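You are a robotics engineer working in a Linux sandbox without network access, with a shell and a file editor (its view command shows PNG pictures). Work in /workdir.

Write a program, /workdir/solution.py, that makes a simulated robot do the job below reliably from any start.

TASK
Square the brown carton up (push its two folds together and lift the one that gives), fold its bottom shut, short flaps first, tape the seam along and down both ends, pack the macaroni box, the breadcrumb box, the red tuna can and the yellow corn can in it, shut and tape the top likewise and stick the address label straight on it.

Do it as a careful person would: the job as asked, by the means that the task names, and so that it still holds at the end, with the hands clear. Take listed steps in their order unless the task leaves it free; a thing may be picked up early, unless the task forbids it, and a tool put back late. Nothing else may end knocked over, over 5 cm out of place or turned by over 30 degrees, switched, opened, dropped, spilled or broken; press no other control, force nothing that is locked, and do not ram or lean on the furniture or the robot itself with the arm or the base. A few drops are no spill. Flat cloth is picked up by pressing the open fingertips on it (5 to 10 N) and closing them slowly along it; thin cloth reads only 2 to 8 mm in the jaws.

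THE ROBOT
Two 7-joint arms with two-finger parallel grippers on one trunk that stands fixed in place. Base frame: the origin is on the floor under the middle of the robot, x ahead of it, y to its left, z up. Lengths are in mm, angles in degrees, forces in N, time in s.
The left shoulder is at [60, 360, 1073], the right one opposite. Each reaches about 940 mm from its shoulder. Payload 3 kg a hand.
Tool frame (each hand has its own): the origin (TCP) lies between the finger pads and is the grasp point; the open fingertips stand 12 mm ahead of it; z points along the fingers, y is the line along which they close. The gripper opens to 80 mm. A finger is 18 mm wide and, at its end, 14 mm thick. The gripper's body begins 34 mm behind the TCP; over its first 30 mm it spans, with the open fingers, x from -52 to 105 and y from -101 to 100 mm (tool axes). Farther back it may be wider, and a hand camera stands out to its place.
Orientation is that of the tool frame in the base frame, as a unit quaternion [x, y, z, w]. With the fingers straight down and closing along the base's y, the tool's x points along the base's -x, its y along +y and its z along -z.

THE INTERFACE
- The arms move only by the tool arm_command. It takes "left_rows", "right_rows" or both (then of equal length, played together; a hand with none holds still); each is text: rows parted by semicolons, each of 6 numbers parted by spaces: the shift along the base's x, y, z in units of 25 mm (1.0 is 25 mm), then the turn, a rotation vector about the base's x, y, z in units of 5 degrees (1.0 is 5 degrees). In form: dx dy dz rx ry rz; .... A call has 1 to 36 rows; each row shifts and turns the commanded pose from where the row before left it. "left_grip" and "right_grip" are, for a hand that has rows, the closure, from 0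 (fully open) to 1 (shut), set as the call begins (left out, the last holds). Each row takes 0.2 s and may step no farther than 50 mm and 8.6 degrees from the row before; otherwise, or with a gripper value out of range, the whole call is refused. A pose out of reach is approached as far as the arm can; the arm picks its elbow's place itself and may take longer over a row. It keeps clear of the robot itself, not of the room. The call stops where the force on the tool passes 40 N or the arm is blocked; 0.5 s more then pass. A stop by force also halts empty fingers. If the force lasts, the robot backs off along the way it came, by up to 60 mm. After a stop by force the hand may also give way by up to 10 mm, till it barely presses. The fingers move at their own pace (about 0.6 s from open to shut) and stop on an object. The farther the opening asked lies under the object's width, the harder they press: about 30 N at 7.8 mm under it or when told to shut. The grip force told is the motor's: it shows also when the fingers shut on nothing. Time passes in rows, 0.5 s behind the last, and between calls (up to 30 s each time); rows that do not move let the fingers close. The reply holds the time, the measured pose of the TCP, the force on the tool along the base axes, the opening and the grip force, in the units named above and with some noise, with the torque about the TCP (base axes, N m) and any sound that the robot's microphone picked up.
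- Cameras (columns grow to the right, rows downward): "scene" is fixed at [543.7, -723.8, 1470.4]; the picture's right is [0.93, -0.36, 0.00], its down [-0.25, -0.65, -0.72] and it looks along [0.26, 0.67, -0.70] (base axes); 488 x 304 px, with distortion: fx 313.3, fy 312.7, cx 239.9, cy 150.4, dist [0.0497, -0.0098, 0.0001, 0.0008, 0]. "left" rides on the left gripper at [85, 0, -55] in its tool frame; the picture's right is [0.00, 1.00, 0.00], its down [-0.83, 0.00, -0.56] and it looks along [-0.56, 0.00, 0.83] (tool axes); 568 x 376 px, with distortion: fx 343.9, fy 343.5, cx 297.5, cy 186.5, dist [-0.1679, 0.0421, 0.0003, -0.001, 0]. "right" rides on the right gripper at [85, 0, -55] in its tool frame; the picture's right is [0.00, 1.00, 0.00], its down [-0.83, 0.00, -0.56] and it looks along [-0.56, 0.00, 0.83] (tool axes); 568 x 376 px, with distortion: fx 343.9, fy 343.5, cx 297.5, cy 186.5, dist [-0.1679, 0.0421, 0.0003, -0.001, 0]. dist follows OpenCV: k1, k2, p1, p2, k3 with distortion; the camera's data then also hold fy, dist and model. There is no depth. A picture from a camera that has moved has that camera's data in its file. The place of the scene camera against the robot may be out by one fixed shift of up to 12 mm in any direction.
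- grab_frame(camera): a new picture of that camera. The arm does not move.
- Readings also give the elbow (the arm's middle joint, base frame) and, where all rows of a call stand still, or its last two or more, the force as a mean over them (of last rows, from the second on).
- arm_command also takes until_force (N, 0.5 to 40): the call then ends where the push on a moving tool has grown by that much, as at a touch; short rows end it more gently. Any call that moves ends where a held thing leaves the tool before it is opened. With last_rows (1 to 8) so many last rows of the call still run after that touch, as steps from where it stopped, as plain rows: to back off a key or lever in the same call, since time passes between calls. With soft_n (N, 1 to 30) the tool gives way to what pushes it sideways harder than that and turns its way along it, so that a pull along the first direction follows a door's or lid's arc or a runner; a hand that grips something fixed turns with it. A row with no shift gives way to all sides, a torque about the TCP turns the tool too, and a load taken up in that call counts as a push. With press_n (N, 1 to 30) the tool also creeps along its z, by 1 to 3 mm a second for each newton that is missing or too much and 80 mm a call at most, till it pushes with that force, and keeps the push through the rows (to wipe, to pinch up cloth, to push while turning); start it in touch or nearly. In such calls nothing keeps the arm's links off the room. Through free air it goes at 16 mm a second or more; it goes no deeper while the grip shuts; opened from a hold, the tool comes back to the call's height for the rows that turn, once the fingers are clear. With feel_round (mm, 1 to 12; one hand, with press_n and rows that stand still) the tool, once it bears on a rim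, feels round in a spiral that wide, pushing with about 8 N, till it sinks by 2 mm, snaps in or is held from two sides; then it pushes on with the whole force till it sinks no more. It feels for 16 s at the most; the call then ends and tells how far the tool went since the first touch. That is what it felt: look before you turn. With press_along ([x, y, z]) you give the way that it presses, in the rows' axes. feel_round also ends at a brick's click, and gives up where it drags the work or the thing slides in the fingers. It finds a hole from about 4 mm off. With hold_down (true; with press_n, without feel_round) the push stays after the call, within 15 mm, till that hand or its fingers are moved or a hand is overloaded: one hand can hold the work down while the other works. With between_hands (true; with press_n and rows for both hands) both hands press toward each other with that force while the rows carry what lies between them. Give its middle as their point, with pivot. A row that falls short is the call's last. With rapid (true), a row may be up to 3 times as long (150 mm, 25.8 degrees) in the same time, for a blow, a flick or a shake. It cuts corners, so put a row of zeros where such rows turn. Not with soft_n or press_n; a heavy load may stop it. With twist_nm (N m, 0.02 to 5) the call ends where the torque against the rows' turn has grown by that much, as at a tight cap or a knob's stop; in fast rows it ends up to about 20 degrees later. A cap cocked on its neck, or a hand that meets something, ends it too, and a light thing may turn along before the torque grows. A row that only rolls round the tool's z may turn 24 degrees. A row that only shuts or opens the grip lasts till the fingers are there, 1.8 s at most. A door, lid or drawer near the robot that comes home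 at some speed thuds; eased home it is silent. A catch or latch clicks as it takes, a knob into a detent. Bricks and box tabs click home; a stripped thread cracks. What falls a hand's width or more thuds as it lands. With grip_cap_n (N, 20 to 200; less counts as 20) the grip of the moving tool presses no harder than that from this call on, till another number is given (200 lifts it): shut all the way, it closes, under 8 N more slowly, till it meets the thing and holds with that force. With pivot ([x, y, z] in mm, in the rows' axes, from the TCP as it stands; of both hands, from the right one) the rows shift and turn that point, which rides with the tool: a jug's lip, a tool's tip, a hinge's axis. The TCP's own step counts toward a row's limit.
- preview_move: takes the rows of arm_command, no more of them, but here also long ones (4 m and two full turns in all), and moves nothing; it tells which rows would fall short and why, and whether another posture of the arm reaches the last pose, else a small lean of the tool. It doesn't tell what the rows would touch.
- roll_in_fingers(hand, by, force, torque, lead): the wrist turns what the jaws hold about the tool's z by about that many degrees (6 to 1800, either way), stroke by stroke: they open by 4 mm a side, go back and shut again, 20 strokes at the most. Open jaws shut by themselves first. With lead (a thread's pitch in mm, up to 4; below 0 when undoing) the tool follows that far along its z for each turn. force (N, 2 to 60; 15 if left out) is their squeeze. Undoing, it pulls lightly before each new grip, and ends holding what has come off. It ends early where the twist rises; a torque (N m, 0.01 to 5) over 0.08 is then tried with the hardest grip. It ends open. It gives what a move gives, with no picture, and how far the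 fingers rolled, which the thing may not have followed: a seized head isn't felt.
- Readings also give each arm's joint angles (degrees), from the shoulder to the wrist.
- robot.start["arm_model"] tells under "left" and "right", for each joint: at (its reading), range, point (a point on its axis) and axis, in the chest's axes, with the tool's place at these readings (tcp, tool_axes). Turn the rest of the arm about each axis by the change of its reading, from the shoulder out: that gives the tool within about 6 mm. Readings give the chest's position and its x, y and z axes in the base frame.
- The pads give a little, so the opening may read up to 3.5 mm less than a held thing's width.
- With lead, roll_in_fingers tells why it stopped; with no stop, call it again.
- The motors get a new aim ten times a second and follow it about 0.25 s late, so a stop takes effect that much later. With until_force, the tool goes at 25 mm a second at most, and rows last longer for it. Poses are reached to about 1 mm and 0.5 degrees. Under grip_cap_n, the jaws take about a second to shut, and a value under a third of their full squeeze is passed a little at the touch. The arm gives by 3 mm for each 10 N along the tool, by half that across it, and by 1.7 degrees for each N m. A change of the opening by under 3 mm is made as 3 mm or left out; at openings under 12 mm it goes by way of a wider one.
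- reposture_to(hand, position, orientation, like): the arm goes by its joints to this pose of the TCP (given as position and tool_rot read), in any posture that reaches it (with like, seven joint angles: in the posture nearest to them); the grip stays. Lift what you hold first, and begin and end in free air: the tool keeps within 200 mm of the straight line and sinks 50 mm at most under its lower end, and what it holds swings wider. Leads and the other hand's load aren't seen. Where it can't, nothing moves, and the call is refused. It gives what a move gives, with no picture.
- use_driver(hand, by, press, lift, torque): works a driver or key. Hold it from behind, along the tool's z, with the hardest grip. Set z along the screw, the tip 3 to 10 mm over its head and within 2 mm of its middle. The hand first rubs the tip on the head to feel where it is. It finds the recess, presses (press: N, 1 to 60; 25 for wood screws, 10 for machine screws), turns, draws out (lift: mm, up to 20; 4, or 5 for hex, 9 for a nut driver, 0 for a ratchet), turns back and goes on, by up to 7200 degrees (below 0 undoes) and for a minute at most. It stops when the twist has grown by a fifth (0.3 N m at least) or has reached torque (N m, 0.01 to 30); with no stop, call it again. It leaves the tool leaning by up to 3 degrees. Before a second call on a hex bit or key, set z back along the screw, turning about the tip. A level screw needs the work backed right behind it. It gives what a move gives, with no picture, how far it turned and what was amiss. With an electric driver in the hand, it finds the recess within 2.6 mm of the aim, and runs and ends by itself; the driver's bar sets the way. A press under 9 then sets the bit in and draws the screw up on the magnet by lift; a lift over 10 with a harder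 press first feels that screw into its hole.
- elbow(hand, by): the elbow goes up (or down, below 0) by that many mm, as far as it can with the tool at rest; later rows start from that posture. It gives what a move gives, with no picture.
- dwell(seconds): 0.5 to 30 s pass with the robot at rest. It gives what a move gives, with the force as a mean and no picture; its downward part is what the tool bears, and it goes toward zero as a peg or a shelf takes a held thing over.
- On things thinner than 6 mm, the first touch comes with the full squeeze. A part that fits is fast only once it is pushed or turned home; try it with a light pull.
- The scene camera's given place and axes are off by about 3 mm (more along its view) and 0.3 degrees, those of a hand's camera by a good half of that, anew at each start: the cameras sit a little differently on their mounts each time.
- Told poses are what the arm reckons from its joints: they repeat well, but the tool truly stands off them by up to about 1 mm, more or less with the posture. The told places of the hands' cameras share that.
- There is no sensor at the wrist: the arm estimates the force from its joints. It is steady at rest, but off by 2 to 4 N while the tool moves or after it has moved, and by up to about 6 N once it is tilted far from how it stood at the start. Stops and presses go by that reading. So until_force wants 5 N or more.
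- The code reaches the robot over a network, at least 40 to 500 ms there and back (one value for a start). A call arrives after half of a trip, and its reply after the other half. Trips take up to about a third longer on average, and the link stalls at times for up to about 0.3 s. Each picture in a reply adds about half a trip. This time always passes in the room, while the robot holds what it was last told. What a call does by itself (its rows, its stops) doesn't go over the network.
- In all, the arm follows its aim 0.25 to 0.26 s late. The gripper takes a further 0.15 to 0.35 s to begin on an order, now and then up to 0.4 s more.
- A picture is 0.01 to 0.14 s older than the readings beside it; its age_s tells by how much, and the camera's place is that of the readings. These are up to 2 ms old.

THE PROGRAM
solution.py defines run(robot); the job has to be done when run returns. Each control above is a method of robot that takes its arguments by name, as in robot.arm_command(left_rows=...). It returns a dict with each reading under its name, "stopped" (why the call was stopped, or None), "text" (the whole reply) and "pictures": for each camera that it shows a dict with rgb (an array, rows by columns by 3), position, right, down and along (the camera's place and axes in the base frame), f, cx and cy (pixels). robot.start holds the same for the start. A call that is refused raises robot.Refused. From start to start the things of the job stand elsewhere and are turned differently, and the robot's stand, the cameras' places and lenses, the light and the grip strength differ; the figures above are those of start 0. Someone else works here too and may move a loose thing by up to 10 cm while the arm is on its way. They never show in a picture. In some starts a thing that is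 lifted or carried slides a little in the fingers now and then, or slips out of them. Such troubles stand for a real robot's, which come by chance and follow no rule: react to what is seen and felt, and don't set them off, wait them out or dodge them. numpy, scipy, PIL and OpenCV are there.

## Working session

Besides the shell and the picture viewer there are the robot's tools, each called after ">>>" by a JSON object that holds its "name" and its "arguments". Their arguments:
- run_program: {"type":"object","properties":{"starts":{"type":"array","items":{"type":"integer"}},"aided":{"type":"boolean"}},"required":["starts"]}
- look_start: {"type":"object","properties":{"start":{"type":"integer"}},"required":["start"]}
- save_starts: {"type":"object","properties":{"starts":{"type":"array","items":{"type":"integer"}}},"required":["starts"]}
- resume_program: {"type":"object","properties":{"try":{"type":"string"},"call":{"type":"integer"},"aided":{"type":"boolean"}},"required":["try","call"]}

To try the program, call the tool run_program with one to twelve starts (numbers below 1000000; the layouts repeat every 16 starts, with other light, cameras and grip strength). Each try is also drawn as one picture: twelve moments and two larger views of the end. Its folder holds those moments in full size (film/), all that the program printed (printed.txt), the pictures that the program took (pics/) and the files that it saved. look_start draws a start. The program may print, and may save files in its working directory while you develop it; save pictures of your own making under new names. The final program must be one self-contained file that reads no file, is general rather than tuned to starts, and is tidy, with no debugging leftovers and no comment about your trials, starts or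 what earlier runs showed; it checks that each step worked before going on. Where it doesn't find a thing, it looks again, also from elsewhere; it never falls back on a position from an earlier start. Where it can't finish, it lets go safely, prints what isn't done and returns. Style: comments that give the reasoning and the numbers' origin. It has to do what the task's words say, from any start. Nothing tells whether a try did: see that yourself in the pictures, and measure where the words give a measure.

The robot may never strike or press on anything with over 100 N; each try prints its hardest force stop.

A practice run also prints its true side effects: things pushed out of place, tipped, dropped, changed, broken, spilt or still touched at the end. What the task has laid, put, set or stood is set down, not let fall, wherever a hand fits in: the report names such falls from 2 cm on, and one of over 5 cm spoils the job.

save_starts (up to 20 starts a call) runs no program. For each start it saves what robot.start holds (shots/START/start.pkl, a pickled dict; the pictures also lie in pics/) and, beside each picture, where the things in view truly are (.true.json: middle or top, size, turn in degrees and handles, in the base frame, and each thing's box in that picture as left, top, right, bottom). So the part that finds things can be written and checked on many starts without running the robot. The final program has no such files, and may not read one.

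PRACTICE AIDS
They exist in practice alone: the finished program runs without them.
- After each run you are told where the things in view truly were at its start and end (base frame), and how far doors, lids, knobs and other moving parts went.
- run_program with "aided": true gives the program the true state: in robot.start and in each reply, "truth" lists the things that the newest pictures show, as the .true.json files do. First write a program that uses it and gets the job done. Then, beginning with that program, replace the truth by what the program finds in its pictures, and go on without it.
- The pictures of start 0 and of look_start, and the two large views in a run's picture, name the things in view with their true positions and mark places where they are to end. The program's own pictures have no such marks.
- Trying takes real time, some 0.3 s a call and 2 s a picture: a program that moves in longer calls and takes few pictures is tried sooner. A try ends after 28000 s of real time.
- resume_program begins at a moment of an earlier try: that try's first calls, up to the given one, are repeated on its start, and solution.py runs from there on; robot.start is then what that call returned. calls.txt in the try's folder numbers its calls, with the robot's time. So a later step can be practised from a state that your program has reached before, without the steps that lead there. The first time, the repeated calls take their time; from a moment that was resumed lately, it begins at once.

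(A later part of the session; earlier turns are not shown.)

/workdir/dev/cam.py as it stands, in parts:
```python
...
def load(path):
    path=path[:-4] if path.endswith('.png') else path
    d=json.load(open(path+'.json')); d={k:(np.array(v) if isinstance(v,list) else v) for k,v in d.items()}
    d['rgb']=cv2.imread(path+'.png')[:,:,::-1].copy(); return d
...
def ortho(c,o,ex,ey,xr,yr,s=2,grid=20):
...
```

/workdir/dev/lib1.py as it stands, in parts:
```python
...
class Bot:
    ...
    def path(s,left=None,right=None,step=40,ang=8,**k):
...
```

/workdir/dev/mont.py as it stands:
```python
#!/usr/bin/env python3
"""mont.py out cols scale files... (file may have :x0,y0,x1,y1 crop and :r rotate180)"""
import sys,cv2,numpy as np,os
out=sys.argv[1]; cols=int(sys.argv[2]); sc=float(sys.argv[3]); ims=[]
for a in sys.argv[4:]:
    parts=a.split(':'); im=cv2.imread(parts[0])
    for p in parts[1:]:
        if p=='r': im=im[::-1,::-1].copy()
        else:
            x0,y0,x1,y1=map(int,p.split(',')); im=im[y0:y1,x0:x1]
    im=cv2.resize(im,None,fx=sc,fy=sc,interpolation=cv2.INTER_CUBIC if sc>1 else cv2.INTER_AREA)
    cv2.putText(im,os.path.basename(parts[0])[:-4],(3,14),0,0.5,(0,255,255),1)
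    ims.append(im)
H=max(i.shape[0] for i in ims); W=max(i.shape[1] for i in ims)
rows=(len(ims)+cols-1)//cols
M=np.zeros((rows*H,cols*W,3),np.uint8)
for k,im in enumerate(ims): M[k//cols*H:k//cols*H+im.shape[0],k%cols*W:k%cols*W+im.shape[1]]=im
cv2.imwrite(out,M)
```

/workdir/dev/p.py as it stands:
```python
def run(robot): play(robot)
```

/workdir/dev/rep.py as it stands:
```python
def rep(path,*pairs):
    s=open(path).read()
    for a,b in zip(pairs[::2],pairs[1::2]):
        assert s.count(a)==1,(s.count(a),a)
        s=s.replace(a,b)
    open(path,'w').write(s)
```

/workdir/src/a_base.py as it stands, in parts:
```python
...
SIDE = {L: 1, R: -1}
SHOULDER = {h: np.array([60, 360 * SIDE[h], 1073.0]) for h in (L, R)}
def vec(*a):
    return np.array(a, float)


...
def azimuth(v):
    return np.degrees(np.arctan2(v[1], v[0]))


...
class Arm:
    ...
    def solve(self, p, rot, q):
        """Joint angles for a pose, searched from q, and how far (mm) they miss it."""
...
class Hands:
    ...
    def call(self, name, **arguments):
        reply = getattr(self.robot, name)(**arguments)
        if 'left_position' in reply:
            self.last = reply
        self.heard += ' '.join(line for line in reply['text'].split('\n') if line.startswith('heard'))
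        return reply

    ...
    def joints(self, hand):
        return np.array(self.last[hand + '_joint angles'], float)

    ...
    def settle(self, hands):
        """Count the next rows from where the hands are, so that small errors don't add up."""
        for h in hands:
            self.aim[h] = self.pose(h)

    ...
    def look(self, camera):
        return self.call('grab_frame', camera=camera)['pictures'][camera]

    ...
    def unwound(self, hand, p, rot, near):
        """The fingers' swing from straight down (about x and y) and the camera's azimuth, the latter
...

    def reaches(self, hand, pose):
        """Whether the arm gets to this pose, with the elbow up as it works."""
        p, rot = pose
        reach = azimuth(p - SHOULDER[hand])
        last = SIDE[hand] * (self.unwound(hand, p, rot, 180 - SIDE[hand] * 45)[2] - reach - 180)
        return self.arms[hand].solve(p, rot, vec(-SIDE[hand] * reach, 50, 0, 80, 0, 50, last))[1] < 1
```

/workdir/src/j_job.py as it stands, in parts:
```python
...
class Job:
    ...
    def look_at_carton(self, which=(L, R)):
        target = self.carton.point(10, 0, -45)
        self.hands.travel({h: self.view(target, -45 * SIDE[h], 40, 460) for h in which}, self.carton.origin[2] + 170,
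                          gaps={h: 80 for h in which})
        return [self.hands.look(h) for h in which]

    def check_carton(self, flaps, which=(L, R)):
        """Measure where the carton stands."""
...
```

View /tmp/m.png

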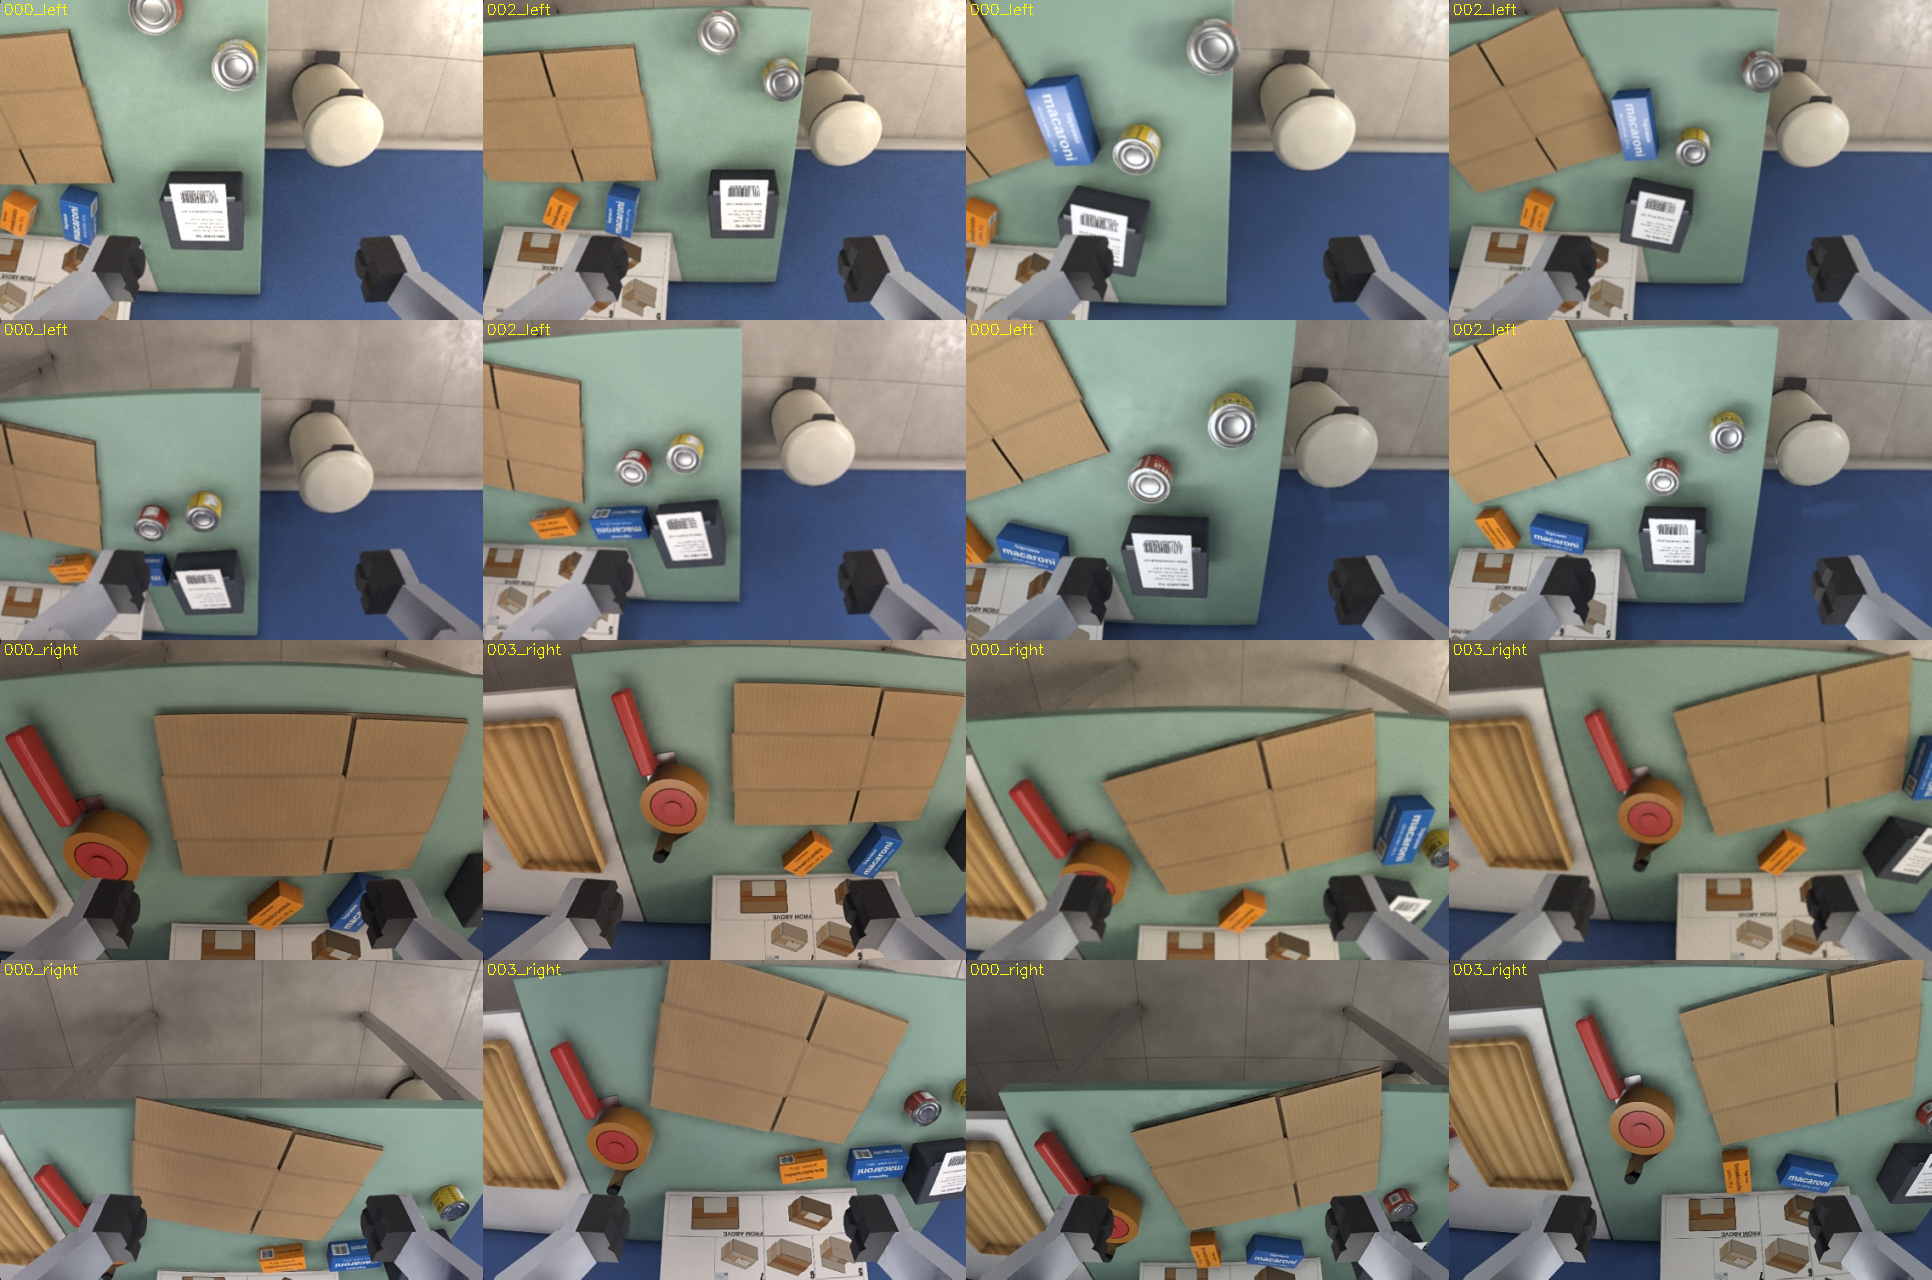

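```bash
cd /workdir && python3 - <<'EOF'
import sys; sys.path.insert(0,'dev')
from rep import rep
rep('src/a_base.py','''    def reaches(self, hand, pose):
        """Whether the arm gets to this pose, with the elbow up as it works."""
        p, rot = pose
        reach = azimuth(p - SHOULDER[hand])
        last = SIDE[hand] * (self.unwound(hand, p, rot, 180 - SIDE[hand] * 45)[2] - reach - 180)
        return self.arms[hand].solve(p, rot, vec(-SIDE[hand] * reach, 50, 0, 80, 0, 50, last))[1] < 1
''','''    def posture(self, hand, pose):
        """Joint angles for a pose with the elbow up, and how far they miss it."""
        p, rot = pose
        reach = azimuth(p - SHOULDER[hand])
        last = SIDE[hand] * (self.unwound(hand, p, rot, 180 - SIDE[hand] * 45)[2] - reach - 180)
        return self.arms[hand].solve(p, rot, vec(-SIDE[hand] * reach, 50, 0, 80, 0, 50, last))

    def reaches(self, hand, pose):
        return self.posture(hand, pose)[1] < 1

    def unwind(self, hand):
        """With the upper arm upright, joints 1 and 3 can wind up against each other until one of them
        meets its end. This undoes that; the hand has to be high in free air."""
        if abs(self.joints(hand)[2]) > 35:
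            p, rot = self.aim[hand]
            self.call('reposture_to', hand=hand, position=p.tolist(),
                      orientation=Rotation.from_matrix(rot).as_quat().tolist(),
                      like=self.posture(hand, (p, rot))[0].tolist())
            self.settle([hand])
''')
rep('src/j_job.py','''                          gaps={h: 80 for h in which})
        return [self.hands.look(h) for h in which]''','''                          gaps={h: 80 for h in which})
        for hand in which:
            self.hands.unwind(hand)
        return [self.hands.look(h) for h in which]''')
EOF
dev/b p.py 30 s6
```

```text
030_start11 MARK s6 call 87 real 162
```

>>> {"name": "resume_program", "arguments": {"try": "030_start11", "call": 87, "aided": true}}

```text
start 11: the program ran to its end; ended at 767 s after 215 calls; force stops 0; side effects: none; picture: runs/031_start11/film.png
truly, at the start (base frame, mm): brown carton middle [723.0, -125.0, 752.0], turned -90.0 degrees; macaroni box middle [917.0, -98.0, 770.0], turned 162.0 degrees; brown carton inside top [678.0, -125.0, 828.0], turned -90.0 degrees; breadcrumb box middle [922.0, -239.0, 767.0], turned 145.0 degrees; red tuna can middle [578.0, 109.0, 769.0], turned 2.0 degrees; yellow corn can middle [645.0, 199.0, 771.0], turned 38.0 degrees; address label middle [848.0, 145.0, 825.0], turned -90.0 degrees; brown carton back bottom flap middle [634.0, -275.0, 761.0], turned to 0.0 degrees (shut 90.0, open 0.0); brown carton back wall middle [723.0, -275.0, 761.0], turned to 178.0 degrees (shut 90.0, open 0.0); brown carton front bottom flap middle [634.0, -125.0, 752.0], turned to 0.0 degrees (shut 90.0, open 0.0); brown carton left bottom flap middle [638.0, -90.0, 758.0], turned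 to 0.0 degrees (shut 90.0, open 0.0); brown carton back top flap middle [812.0, -275.0, 761.0], turned to 0.0 degrees (shut 90.0, open 0.0); brown carton left wall middle [723.0, -90.0, 758.0], turned to 2.0 degrees (shut 90.0, open 0.0); red tape gun middle [747.0, -496.0, 779.0], turned 10.0 degrees; brown carton front top flap middle [812.0, -125.0, 752.0], turned to 0.0 degrees (shut 90.0, open 0.0); label feeder middle [874.0, 145.0, 787.0], turned -90.0 degrees
truly, at the end (base frame, mm): brown carton middle [702.0, -200.0, 802.0], turned 179.0 degrees; address label middle [700.0, -87.0, 855.0], turned -90.0 degrees; brown carton right top flap middle [626.0, -121.0, 849.0], turned to 89.9 degrees (shut 90.0, open 0.0); brown carton back top flap middle [697.0, -85.0, 853.0], turned to 90.2 degrees (shut 90.0, open 0.0); brown carton front top flap middle [703.0, -162.0, 853.0], turned to 90.2 degrees (shut 90.0, open 0.0); brown carton right wall middle [588.0, -122.0, 802.0], turned to 87.4 degrees (shut 90.0, open 0.0); brown carton back wall middle [698.0, -46.0, 802.0], turned to 92.6 degrees (shut 90.0, open 0.0); brown carton left top flap middle [774.0, -125.0, 849.0], turned to 89.9 degrees (shut 90.0, open 0.0); brown carton left wall middle [812.0, -124.0, 802.0], turned to 87.4 degrees (shut 90.0, open 0.0)
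truly, parts that move: brown carton back bottom flap turns from 90 (shut) to 0 (open) degrees: 0 at the start, -62.1 to 90.3 on the way, 90 at the end; brown carton back wall turns from 90 (shut) to 0 (open) degrees: 178 at the start, 45 to 178 on the way, 92.6 at the end; brown carton front bottom flap turns from 90 (shut) to 0 (open) degrees: 0 at the start, -63.1 to 90.3 on the way, 90 at the end; brown carton left bottom flap turns from 90 (shut) to 0 (open) degrees: 0 at the start, 0 to 127.9 on the way, 89.7 at the end; brown carton back top flap turns from 90 (shut) to 0 (open) degrees: 0 at the start, -82.1 to 90.3 on the way, 90.2 at the end; brown carton left wall turns from 90 (shut) to 0 (open) degrees: 2 at the start, 2 to 135 on the way, 87.4 at the end; brown carton front top flap turns from 90 (shut) to 0 (open) degrees: 0 at the start, -83.3 to 90.3 on the way, 90.2 at the end; brown carton left top flap turns from 90 (shut) to 0 (open) degrees: 0 at the start, 0 to 118.3 on the way, 89.9 at the end
```

View /workdir/runs/031_start11/film.png

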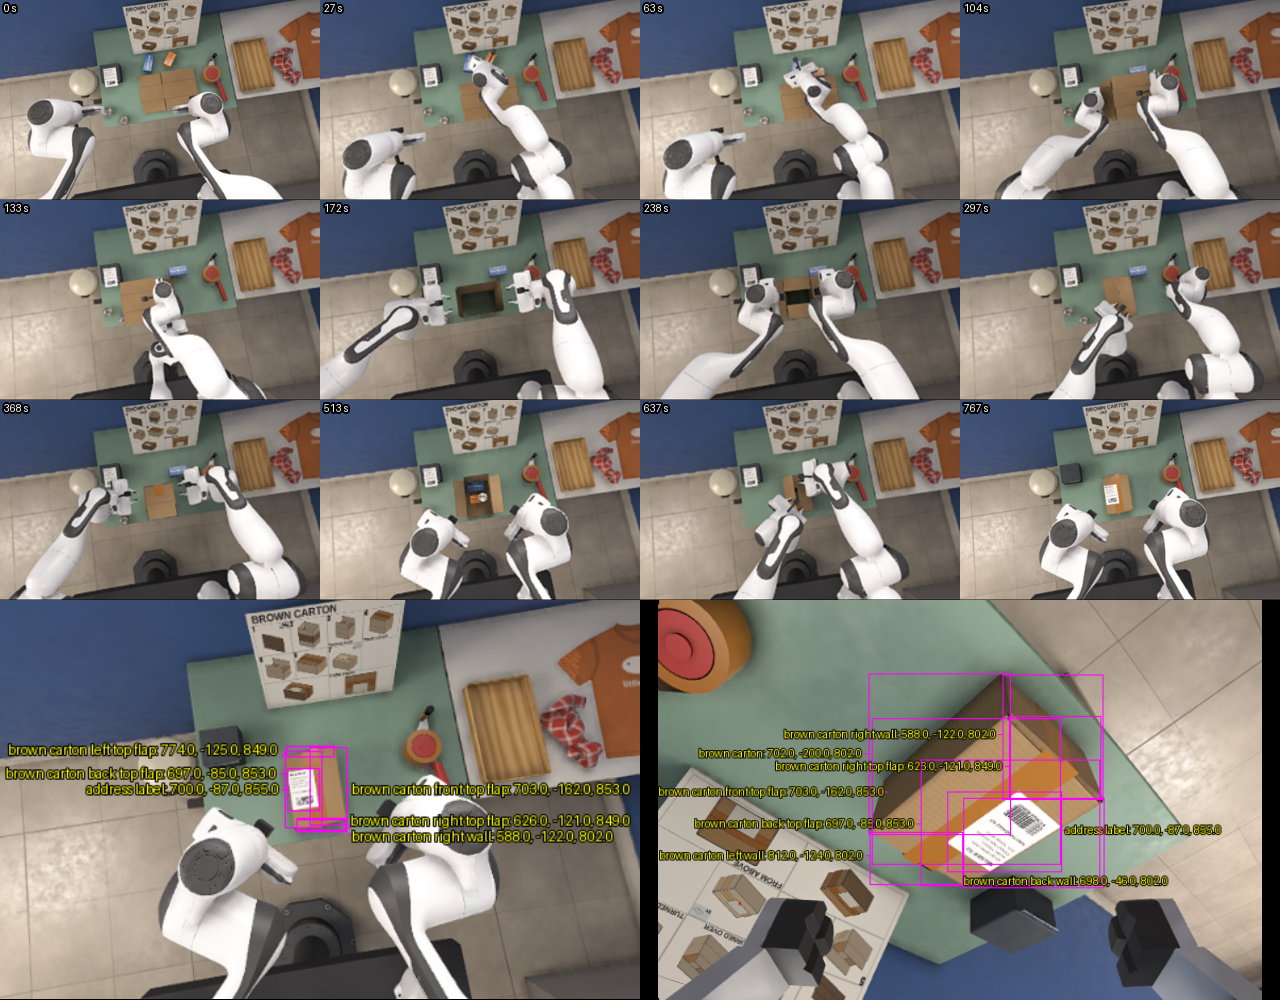

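```bash
cd /workdir; cat runs/031_start11/printed.txt; grep -v TRUTH runs/031_start11/log.txt | sed -E 's/ T [-0-9. ]+g/ g/; s/ q [-0-9 ]+/ /' | cut -c1-150 | awk '/STEP 8/,/STEP 14/'
```

```text
STEP 8 stand it upright
#134 t350 l look_at_c:431 e1.9/0.4 537.3 14.3 1187.6 F 0.7 -0.1 -1.0 g79.8 
#134 t350 r look_at_c:431 e0.9/0.3 537.0 -274.5 1188.8 F -0.4 0.6 0.4 g79.9 
#135 pic left
#136 pic right
#137 t355 l quarter_t:664 e0.9/0.4 639.4 4.7 898.8 F 0.0 2.0 -4.2 g35.8 
#137 t355 r quarter_t:664 e0.6/0.5 648.9 -261.4 898.3 F -2.0 1.3 2.7 g36.2 
#138 t357 l quarter_t:665 e0.9/0.5 641.2 -23.6 899.2 F 0.3 1.2 -4.5 g35.8 
#138 t357 r quarter_t:665 e1.0/0.4 648.0 -233.7 897.5 F -1.3 0.3 3.2 g36.2 
#139 t358 l quarter_t:667 e4.6/0.6 642.4 -35.5 899.0 F 0.8 8.7 -5.5 g35.8 
#139 t358 r quarter_t:667 e4.0/0.6 647.7 -221.9 897.8 F -2.3 -6.0 4.1 g36.2 
#140 t362 l quarter_t:668 e4.2/0.2 702.5 -31.9 906.0 F 1.2 9.8 -5.1 g35.8 
#140 t362 r quarter_t:668 e4.2/0.3 701.9 -218.2 906.2 F -3.0 -8.2 1.9 g36.4 
#141 t363 l quarter_t:669 e4.7/0.2 703.4 -32.4 893.2 F 2.6 8.1 0.1 g35.4 
#141 t363 r quarter_t:669 e4.8/0.4 701.8 -218.8 891.3 F -4.1 -8.7 2.7 g36.5 
#142 t366 l quarter_t:670 e0.7/0.5 701.2 8.4 890.2 F 3.3 1.4 -4.3 g35.8 
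#142 t366 r quarter_t:670 e0.5/0.3 701.6 -258.4 890.8 F -1.4 -0.5 0.6 g36.2 
#143 t368 l quarter_t:671 e0.4/0.2 701.1 8.5 890.8 F 1.0 1.5 -5.4 g35.8 
#143 t368 r quarter_t:671 e0.9/0.4 701.3 -258.2 890.0 F -2.3 0.9 1.6 g36.2 
#144 t374 l quarter_t:664 e0.5/0.4 642.7 8.2 905.2 F 1.8 1.2 -3.7 g35.8 
#144 t374 r quarter_t:664 e0.5/0.4 642.8 -258.0 905.8 F -1.2 1.7 4.3 g36.2 
#145 t375 l quarter_t:665 e1.4/0.4 644.0 -19.2 906.2 F 1.5 2.5 -5.3 g35.8 
#145 t375 r quarter_t:665 e0.6/0.2 643.2 -230.1 906.0 F -0.9 2.4 3.2 g36.2 
#146 t376 l quarter_t:667 e5.2/0.9 644.4 -30.9 904.8 F 1.4 9.7 -5.7 g35.6 
#146 t376 r quarter_t:667 e4.9/0.3 644.1 -218.8 906.0 F -0.5 -6.1 5.1 g36.4 
#147 t380 l quarter_t:668 e4.9/0.4 710.9 -31.3 853.7 F -1.3 8.5 -5.1 g35.9 
#147 t380 r quarter_t:668 e5.2/0.4 712.3 -218.7 854.9 F 1.2 -6.3 1.1 g36.6 
#148 t382 l quarter_t:669 e4.8/0.4 711.4 -31.4 839.4 F -1.6 8.3 -2.8 g35.9 
#148 t382 r quarter_t:669 e5.4/0.5 711.4 -219.3 840.2 F -0.6 -6.2 0.4 g36.5 
#149 t383 l quarter_t:670 e0.6/0.3 710.5 8.4 840.0 F -0.8 0.1 -4.7 g35.8 
#149 t383 r quarter_t:670 e0.9/0.3 710.9 -258.0 840.0 F -2.0 1.8 1.4 g36.2 
#150 t385 l quarter_t:671 e0.7/0.4 710.6 8.2 839.7 F 0.4 2.1 -4.9 g35.8 
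#150 t385 r quarter_t:671 e0.8/0.3 710.7 -258.5 840.3 F -2.0 0.2 0.9 g36.2 
MARK s9 call 150 real 480
STEP 9 open its top wide
#151 t390 l look_at_c:431 e1.1/0.1 531.9 19.7 1116.5 F -1.5 0.8 -1.4 g80.0 
#151 t390 r look_at_c:431 e1.0/0.3 531.8 -270.0 1115.8 F 0.8 -0.6 0.9 g79.9 
#152 pic left
#153 pic right
#154 t393 l spread_lo:728 e0.8/0.1 673.4 14.9 997.3 F -0.8 -0.3 -1.9 g50.0 
#154 t393 r spread_lo:728 e1.1/0.5 664.2 -260.3 998.0 F -0.8 -0.4 0.7 g49.9 
#155 t395 l spread_lo:729 e1.0/0.2 670.3 -66.7 925.4 F 0.0 0.7 -1.7 g50.0 
#155 t395 r spread_lo:729 e0.7/0.1 666.5 -181.7 925.1 F 0.1 0.5 0.7 g49.9 
#156 t399 l spread_lo:730 e3.4/0.2 674.0 2.2 875.9 F 0.5 0.1 4.1 g50.0 
#156 t399 r spread_lo:730 e2.9/0.1 664.4 -250.3 875.2 F -2.3 -1.1 6.1 g50.0 
#158 t404 l spread_lo:732 e0.8/0.1 672.7 -25.9 987.9 F -1.7 -1.3 -1.7 g50.0 
#158 t404 r spread_lo:732 e1.1/0.1 664.5 -221.8 987.0 F -0.2 0.4 0.4 g49.9 
MARK s10 call 158 real 507
STEP 10 pack the macaroni box
#159 t406 l look_at_c:431 e1.0/0.2 532.8 21.3 1116.9 F -0.5 -0.5 -0.7 g80.0 
#159 t406 r look_at_c:431 e1.1/0.2 532.4 -269.6 1115.6 F 0.5 0.3 1.6 g79.9 
#160 pic left
#161 pic right
#162 t412 r travel_al:447 e0.6/0.3 828.1 -307.5 898.9 F -1.2 0.6 1.1 g79.9 
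#162 t412 l travel_al:447 e1.0/0.4 521.0 215.3 1100.0 F -1.1 -1.1 -0.6 g80.0 
#163 pic right
#164 t413 r pick:477 e1.4/0.4 827.0 -279.1 850.8 F -1.2 -0.3 0.7 g70.0 
#165 t415 r pick:478 e1.2/0.4 826.7 -259.6 821.7 F -0.8 -0.5 1.2 g70.0 
#166 t417 r pick:478 e1.1/0.5 827.1 -259.9 821.8 F -0.7 -0.7 1.2 g52.7 
#167 t419 r pick:479 e1.4/0.4 827.0 -303.7 896.6 F -0.7 0.5 -1.0 g52.7 
#168 t421 r enter:863 e1.0/0.4 679.3 -101.1 989.0 F 0.2 1.2 0.9 g52.7 
#169 t422 r enter:864 e1.2/0.4 681.4 -100.9 934.4 F -1.4 0.4 0.6 g52.7 
#170 t427 r enter:865 e1.0/0.2 668.9 -100.6 853.7 F -1.0 -0.4 0.1 g52.7 
#171 t430 r pack_maca:880 e5.1/0.5 691.9 -102.3 802.5 F -0.9 0.3 1.0 g52.7 the right wrist leant on something, up to 23 N
#172 t431 r pack_maca:881 e5.0/0.6 691.5 -102.3 802.7 F -0.5 0.9 2.3 g79.7 the right wrist leant on something, up to 24 N
#173 t433 r pack_maca:882 e1.0/0.3 668.7 -101.0 823.7 F -0.5 -0.7 0.5 g79.7 the right wrist leant on something, up to 21 N
#174 t434 r pack_maca:883 e1.3/0.2 660.4 -100.6 815.4 F -0.1 0.5 0.4 g0.0 
#175 t436 r pack_maca:884 e1.5/0.3 669.2 -101.2 795.6 F -2.2 0.6 0.2 g0.0 
#176 t438 r pack_maca:885 e1.3/0.3 669.3 -101.1 797.2 F -2.0 0.5 2.4 g79.4 
#177 t439 r pack_maca:886 e1.5/0.4 669.4 -101.2 795.8 F -1.4 -0.1 -0.5 g59.5 
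#178 t442 r leave:869 e1.0/0.4 669.1 -100.7 994.0 F -0.5 0.9 0.4 g59.5 
MARK s11 call 178 real 564
STEP 11 pack the breadcrumb box
#179 t447 l look_at_c:431 e1.1/0.2 531.6 21.3 1116.8 F -1.0 -0.3 -2.9 g80.0 
#179 t447 r look_at_c:431 e0.9/0.2 532.4 -270.3 1115.6 F 0.1 0.2 0.8 g79.4 
#180 pic left
#181 pic right
#182 t452 r travel_al:447 e0.7/0.2 827.9 -300.6 860.0 F -0.2 -0.3 0.9 g79.4 
#182 t452 l travel_al:447 e1.3/0.1 521.1 215.5 1100.6 F 1.2 -0.6 -1.4 g80.0 
#183 pic right
#184 t454 r pick:477 e1.2/0.2 826.7 -272.4 812.2 F -0.1 -0.1 1.2 g65.5 
#185 t456 r pick:478 e2.1/0.2 826.0 -252.2 782.1 F -1.0 -0.2 2.0 g65.5 
#186 t458 r pick:478 e1.3/0.2 826.9 -252.7 782.6 F -0.9 0.6 1.9 g48.5 
#187 t460 r pick:479 e1.7/0.2 826.5 -296.0 857.4 F -1.0 0.4 -0.7 g48.5 
#188 t462 r enter:863 e1.4/0.3 688.9 -101.2 988.2 F -0.2 0.4 1.4 g48.5 
#189 t464 r enter:864 e0.5/0.2 690.1 -101.7 934.1 F 0.4 1.1 1.4 g48.5 
#190 t468 r enter:865 e0.6/0.4 677.9 -101.6 854.5 F -0.7 1.0 0.5 g48.5 
#191 t471 r pack_brea:895 e0.8/0.5 675.6 -101.0 787.4 F -0.6 0.2 0.8 g48.5 
#192 t472 r pack_brea:896 e0.9/0.5 675.6 -101.1 787.2 F -0.7 0.1 1.4 g62.5 
#193 t476 r leave:869 e0.6/0.4 678.2 -101.3 994.2 F -0.3 0.7 0.7 g62.5 
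MARK s12 call 193 real 610
STEP 12 pack the tuna can
#194 t480 l look_at_c:431 e1.6/0.2 540.7 21.6 1116.2 F -0.9 -0.4 -1.8 g80.0 
#194 t480 r look_at_c:431 e0.6/0.4 541.2 -269.9 1116.3 F 0.5 0.0 1.2 g80.0 
#195 pic left
#196 pic right
#197 t486 l travel_al:447 e0.7/0.2 578.0 199.1 867.2 F -0.7 0.1 -2.7 g80.0 
#197 t486 r travel_al:447 e0.7/0.5 519.3 -465.2 1099.9 F 0.4 -2.0 1.4 g80.0 
#198 pic left
#199 t488 l pick:477 e1.1/0.2 578.7 146.6 817.3 F -0.4 0.3 -1.5 g71.0 
#200 t490 l pick:478 e1.5/0.1 578.9 112.9 786.1 F -1.3 1.3 -2.6 g71.0 
#201 t492 l pick:478 e1.1/0.2 578.7 112.6 786.4 F -1.2 0.8 -3.2 g54.1 
#202 t494 l pick:479 e1.1/0.2 578.4 190.8 865.4 F 0.1 -0.3 -4.7 g54.1 
#203 t497 l enter:863 e0.2/0.3 691.1 -149.3 989.8 F -1.0 1.4 -2.3 g54.1 
#204 t498 l enter:864 e0.6/0.3 691.0 -148.6 935.1 F 0.0 0.0 -3.3 g54.1 
#205 t502 l enter:865 e0.6/0.1 679.4 -148.2 854.8 F -0.1 0.0 -2.3 g54.1 
#206 t504 l pack_can:906 e0.9/0.1 676.9 -148.1 824.1 F -0.6 -0.1 -2.4 g54.1 
#207 t505 l pack_can:907 e0.9/0.1 676.9 -148.1 824.1 F -0.6 -0.1 -1.8 g68.2 
#208 t509 l leave:869 e0.8/0.1 679.3 -148.3 994.4 F 0.1 -1.0 -3.9 g68.2 
MARK s13 call 208 real 647
STEP 13 pack the corn can
#209 t513 l look_at_c:431 e0.8/0.2 545.1 20.1 1115.4 F -0.5 -1.1 -0.9 g80.0 
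#209 t513 r look_at_c:431 e1.5/0.4 544.8 -270.8 1114.6 F -0.3 -0.5 0.8 g80.0 
#210 pic left
#211 pic right
#212 t518 l travel_al:447 e1.2/0.2 645.6 244.6 882.8 F -1.2 -0.8 -1.9 g80.0 
#212 t518 r travel_al:447 e0.9/0.4 519.3 -464.5 1099.9 F 0.0 -1.5 0.2 g80.0 
#213 pic left
#214 t520 l pick:477 e0.6/0.3 645.3 216.0 827.1 F -0.2 0.1 -0.7 g71.0 
#215 t522 l pick:478 e0.5/0.3 645.0 198.6 792.3 F -1.2 0.4 -0.2 g71.0 
#216 t523 l pick:478 e0.4/0.4 645.1 199.1 791.6 F -1.4 0.3 -0.6 g54.2 
#217 t525 l pick:479 e0.5/0.3 645.1 238.8 879.5 F -0.8 0.0 -2.1 g54.2 
#218 t528 l enter:863 e0.8/0.2 693.5 -88.3 990.8 F -0.2 -1.1 -2.4 g53.9 
#219 t530 l enter:864 e0.9/0.4 692.3 -88.9 936.8 F -0.5 -0.8 -1.6 g53.9 
#220 t534 l enter:865 e0.6/0.4 680.9 -88.4 856.7 F -1.0 0.3 -3.2 g53.9 
#221 t535 l pack_can:906 e0.9/0.4 677.5 -88.2 829.8 F -0.7 0.4 -1.5 g53.9 
#222 t536 l pack_can:907 e0.8/0.4 677.6 -88.1 829.8 F -0.5 0.5 -0.4 g67.9 
#223 t540 l leave:869 e0.4/0.2 681.0 -88.1 996.7 F -1.3 -0.7 -1.2 g67.9 
MARK s14 call 223 real 688
STEP 14 shut the top
```

```bash
cd /workdir && ls runs/031_start11/pics/*.png | xargs -n1 basename | tr '\n' ' '; grep -A1 ' pic ' runs/031_start11/log.txt | grep TRUTH | grep -E 'box|can' | cut -c1-420 | tail -12
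```

```text
116_left.png 117_right.png 125_left.png 126_right.png 143_right.png 145_right.png 169_left.png 170_right.png 188_left.png 189_right.png 196_left.png 197_right.png 200_right.png 218_left.png 219_right.png 221_right.png 234_left.png 235_right.png 238_left.png 251_left.png 252_right.png 254_left.png 267_left.png 268_right.png 281_left.png 282_right.png 297_right.png 299_right.png 322_left.png 323_right.png 325_left.png 349_left.png 350_right.png    TRUTH back W 92@[680, -48, 802]; back b 90; back t -45; breadcrumb box [677, -119, 771] y-92 t0; brown carton [680, -202, 802] y178 t90; front t -46; left t 0; macaroni box [757, -116, 777] y-94 t0; red tuna can [677, -152, 807] y0 t0; right W 88@[569, -120, 802]; right b 90; right t -0; yellow corn can [645, 199, 771] y38 t0
   TRUTH back W 92@[680, -48, 802]; back b 90; back t -45; breadcrumb box [677, -119, 771] y-92 t0; brown carton [680, -202, 802] y178 t90; front b 90; front t -46; left t 0; macaroni box [757, -116, 777] y-94 t0; red tuna can [677, -152, 807] y0 t0; right W 88@[569, -120, 802]; right b 90; right t -1; yellow corn can [678, -88, 809] y38 t0
   TRUTH back W 92@[680, -48, 802]; back b 90; back t -45; breadcrumb box [677, -119, 771] y-92 t0; brown carton [680, -202, 802] y178 t90; front b 90; front t -46; left t 0; macaroni box [757, -116, 777] y-94 t0; red tuna can [677, -152, 807] y0 t0; right W 88@[569, -120, 802]; right b 90; right t -1; yellow corn can [678, -88, 809] y38 t0
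   TRUTH back W 93@[699, -48, 802]; back b 90; back t -45; breadcrumb box [697, -119, 770] y-92 t0; brown carton [702, -201, 802] y178 t90; front b 90; front t -46; left t 71; macaroni box [777, -115, 777] y-93 t0; red tuna can [697, -152, 806] y0 t0; right W 87@[589, -121, 802]; right b 90; right t 78; yellow corn can [698, -88, 808] y39 t0
   TRUTH back W 93@[699, -48, 802]; back b 90; back t -45; breadcrumb box [697, -119, 770] y-92 t0; brown carton [702, -201, 802] y178 t90; front b 90; front t -46; left t 71; macaroni box [777, -115, 777] y-93 t0; red tuna can [697, -152, 806] y0 t0; right W 87@[589, -121, 802]; right b 90; right t 78; yellow corn can [698, -88, 808] y39 t0
   TRUTH back W 93@[699, -48, 802]; back b 90; back t 90; breadcrumb box [698, -119, 770] y-90 t0; brown carton [704, -201, 802] y180 t90; front b 90; front t 90; left t 90; macaroni box [778, -114, 777] y-92 t0; red tuna can [699, -151, 806] y2 t0; right W 87@[589, -123, 802]; right b 90; right t 90; yellow corn can [698, -88, 808] y40 t0
   TRUTH back W 93@[699, -48, 802]; back b 90; back t 90; breadcrumb box [698, -119, 770] y-90 t0; brown carton [704, -201, 802] y180 t90; front b 90; front t 90; left t 90; macaroni box [778, -114, 777] y-92 t0; red tuna can [699, -151, 806] y2 t0; right W 87@[589, -123, 802]; right b 90; right t 90; yellow corn can [698, -88, 808] y40 t0
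   TRUTH back W 93@[699, -47, 802]; back b 90; back t 90; breadcrumb box [698, -119, 770] y-90 t0; brown carton [704, -201, 802] y180 t90; front b 90; front t 90; left t 90; macaroni box [778, -113, 777] y-92 t0; red tuna can [699, -151, 806] y2 t0; right W 87@[590, -123, 802]; right b 90; right t 90; yellow corn can [698, -88, 808] y40 t0
   TRUTH back W 93@[699, -47, 802]; back b 90; back t 90; breadcrumb box [698, -119, 770] y-90 t0; brown carton [704, -201, 802] y180 t90; front b 90; front t 90; left t 90; macaroni box [778, -113, 777] y-92 t0; red tuna can [699, -151, 806] y2 t0; right W 87@[590, -123, 802]; right b 90; right t 90; yellow corn can [698, -88, 808] y40 t0
   TRUTH back W 93@[699, -47, 802]; back b 90; back t 90; breadcrumb box [698, -119, 770] y-90 t0; brown carton [704, -201, 802] y180 t90; front t 90; left W 87@[813, -125, 802]; left b 90; left t 90; macaroni box [778, -113, 777] y-92 t0; red tuna can [699, -151, 806] y2 t0; right t 90; yellow corn can [698, -88, 808] y40 t0
   TRUTH back W 93@[698, -46, 802]; back b 90; back t 90; breadcrumb box [697, -118, 770] y-91 t0; brown carton [702, -200, 802] y179 t90; front b 90; front t 90; left W 87@[812, -124, 802]; left t 90; macaroni box [776, -113, 777] y-92 t0; red tuna can [698, -150, 806] y1 t0; right W 87@[588, -122, 802]; right t 90; yellow corn can [697, -87, 808] y40 t0
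   TRUTH back W 93@[698, -46, 802]; back b 90; back t 90; breadcrumb box [697, -118, 770] y-91 t0; brown carton [702, -200, 802] y179 t90; front b 90; front t 90; left W 87@[812, -124, 802]; left t 90; macaroni box [776, -113, 777] y-92 t0; red tuna can [698, -150, 806] y1 t0; right W 87@[588, -122, 802]; right t 90; yellow corn can [697, -87, 808] y40 t0
```

```bash
cd /workdir/runs/031_start11/pics && python3 ../../../dev/mont.py /tmp/m.png 4 0.8 {116_left,125_left,143_right,169_left,170_right,188_left,218_left,234_left,251_left,267_left,268_right,281_left,297_right,322_left,323_right,349_left}.png
```

```text
(no output)
```

View /tmp/m.png

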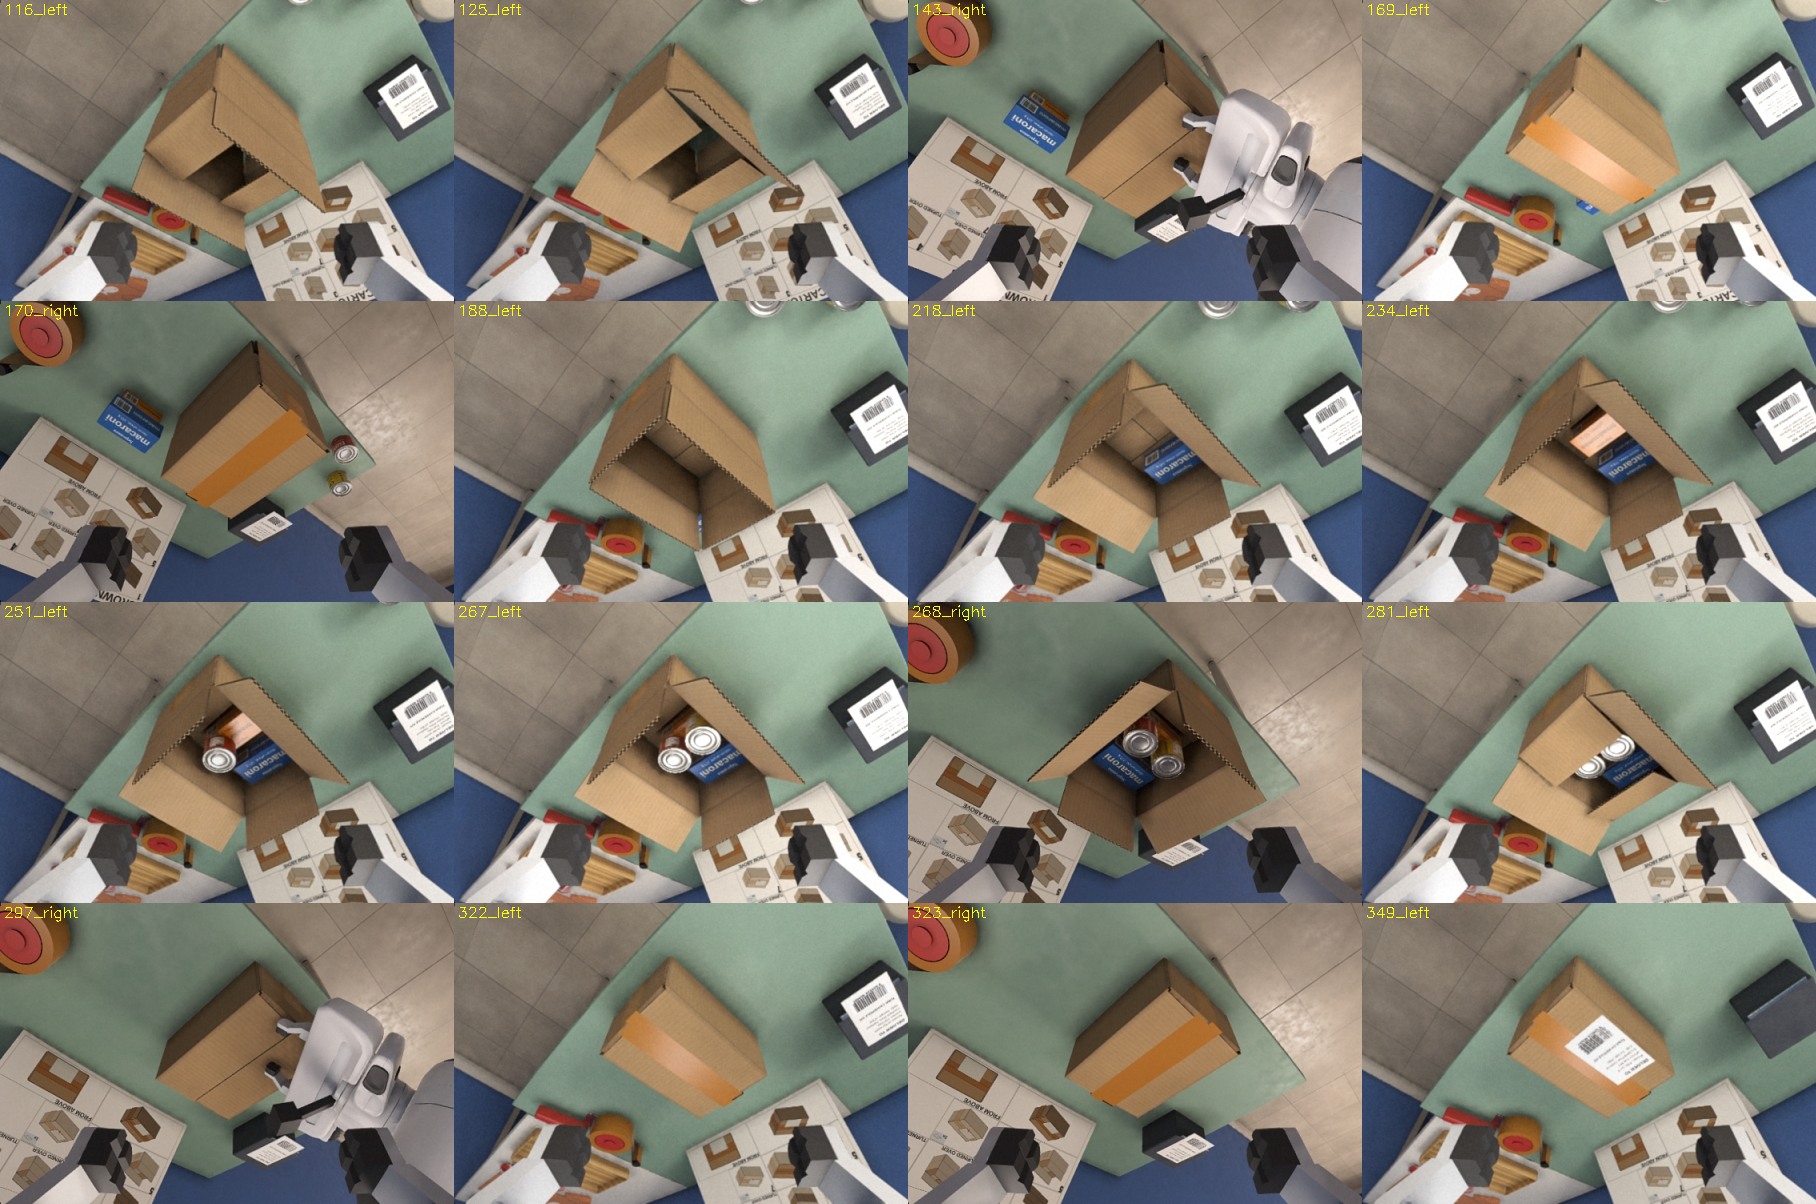

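```bash
cd /workdir && cat > /tmp/o.py <<'EOF'
import sys; sys.path.insert(0,'dev')
from cam import *
d='runs/031_start11/pics/'
ims=[]
for f,x,zr in (('169_left',555,(750,940)),('170_right',555,(750,940)),('188_left',555,(750,940)),('322_left',588,(750,940)),('323_right',588,(750,940))):
    c=load(d+f); ims.append(ortho(c,[x,-123,0],[0,-1,0],[0,0,1],(-90,90),zr,s=1.6,grid=20))
a=np.hstack(ims)
c=load(d+'349_left'); b=ortho(c,[700,-123,855],[1,0,0],[0,1,0],(-140,140),(-95,95),s=2.4,grid=20)
c=load(d+'169_left'); b2=ortho(c,[668,-126,930],[1,0,0],[0,1,0],(-140,140),(-95,95),s=2.4,grid=20)
b=np.hstack([b,b2]); W=max(a.shape[1],b.shape[1])
pad=lambda i:np.pad(i,((0,0),(0,W-i.shape[1]),(0,0)))
cv2.imwrite('/tmp/m.png',np.vstack([pad(a),pad(b)]))
EOF
python3 /tmp/o.py; ls runs/031_start11/film; ls /tmp/*.png pics | head -30
```

```text
00_0s.png
01_27s.png
02_63s.png
03_104s.png
04_133s.png
05_172s.png
06_238s.png
07_297s.png
08_368s.png
09_513s.png
10_637s.png
11_767s.png
/tmp/a.png
/tmp/all_right.png
/tmp/all_scene.png
/tmp/b.png
/tmp/lay.png
/tmp/m.png
/tmp/s0_left.png
/tmp/s0_right.png
/tmp/s0_scene.png

pics:
```

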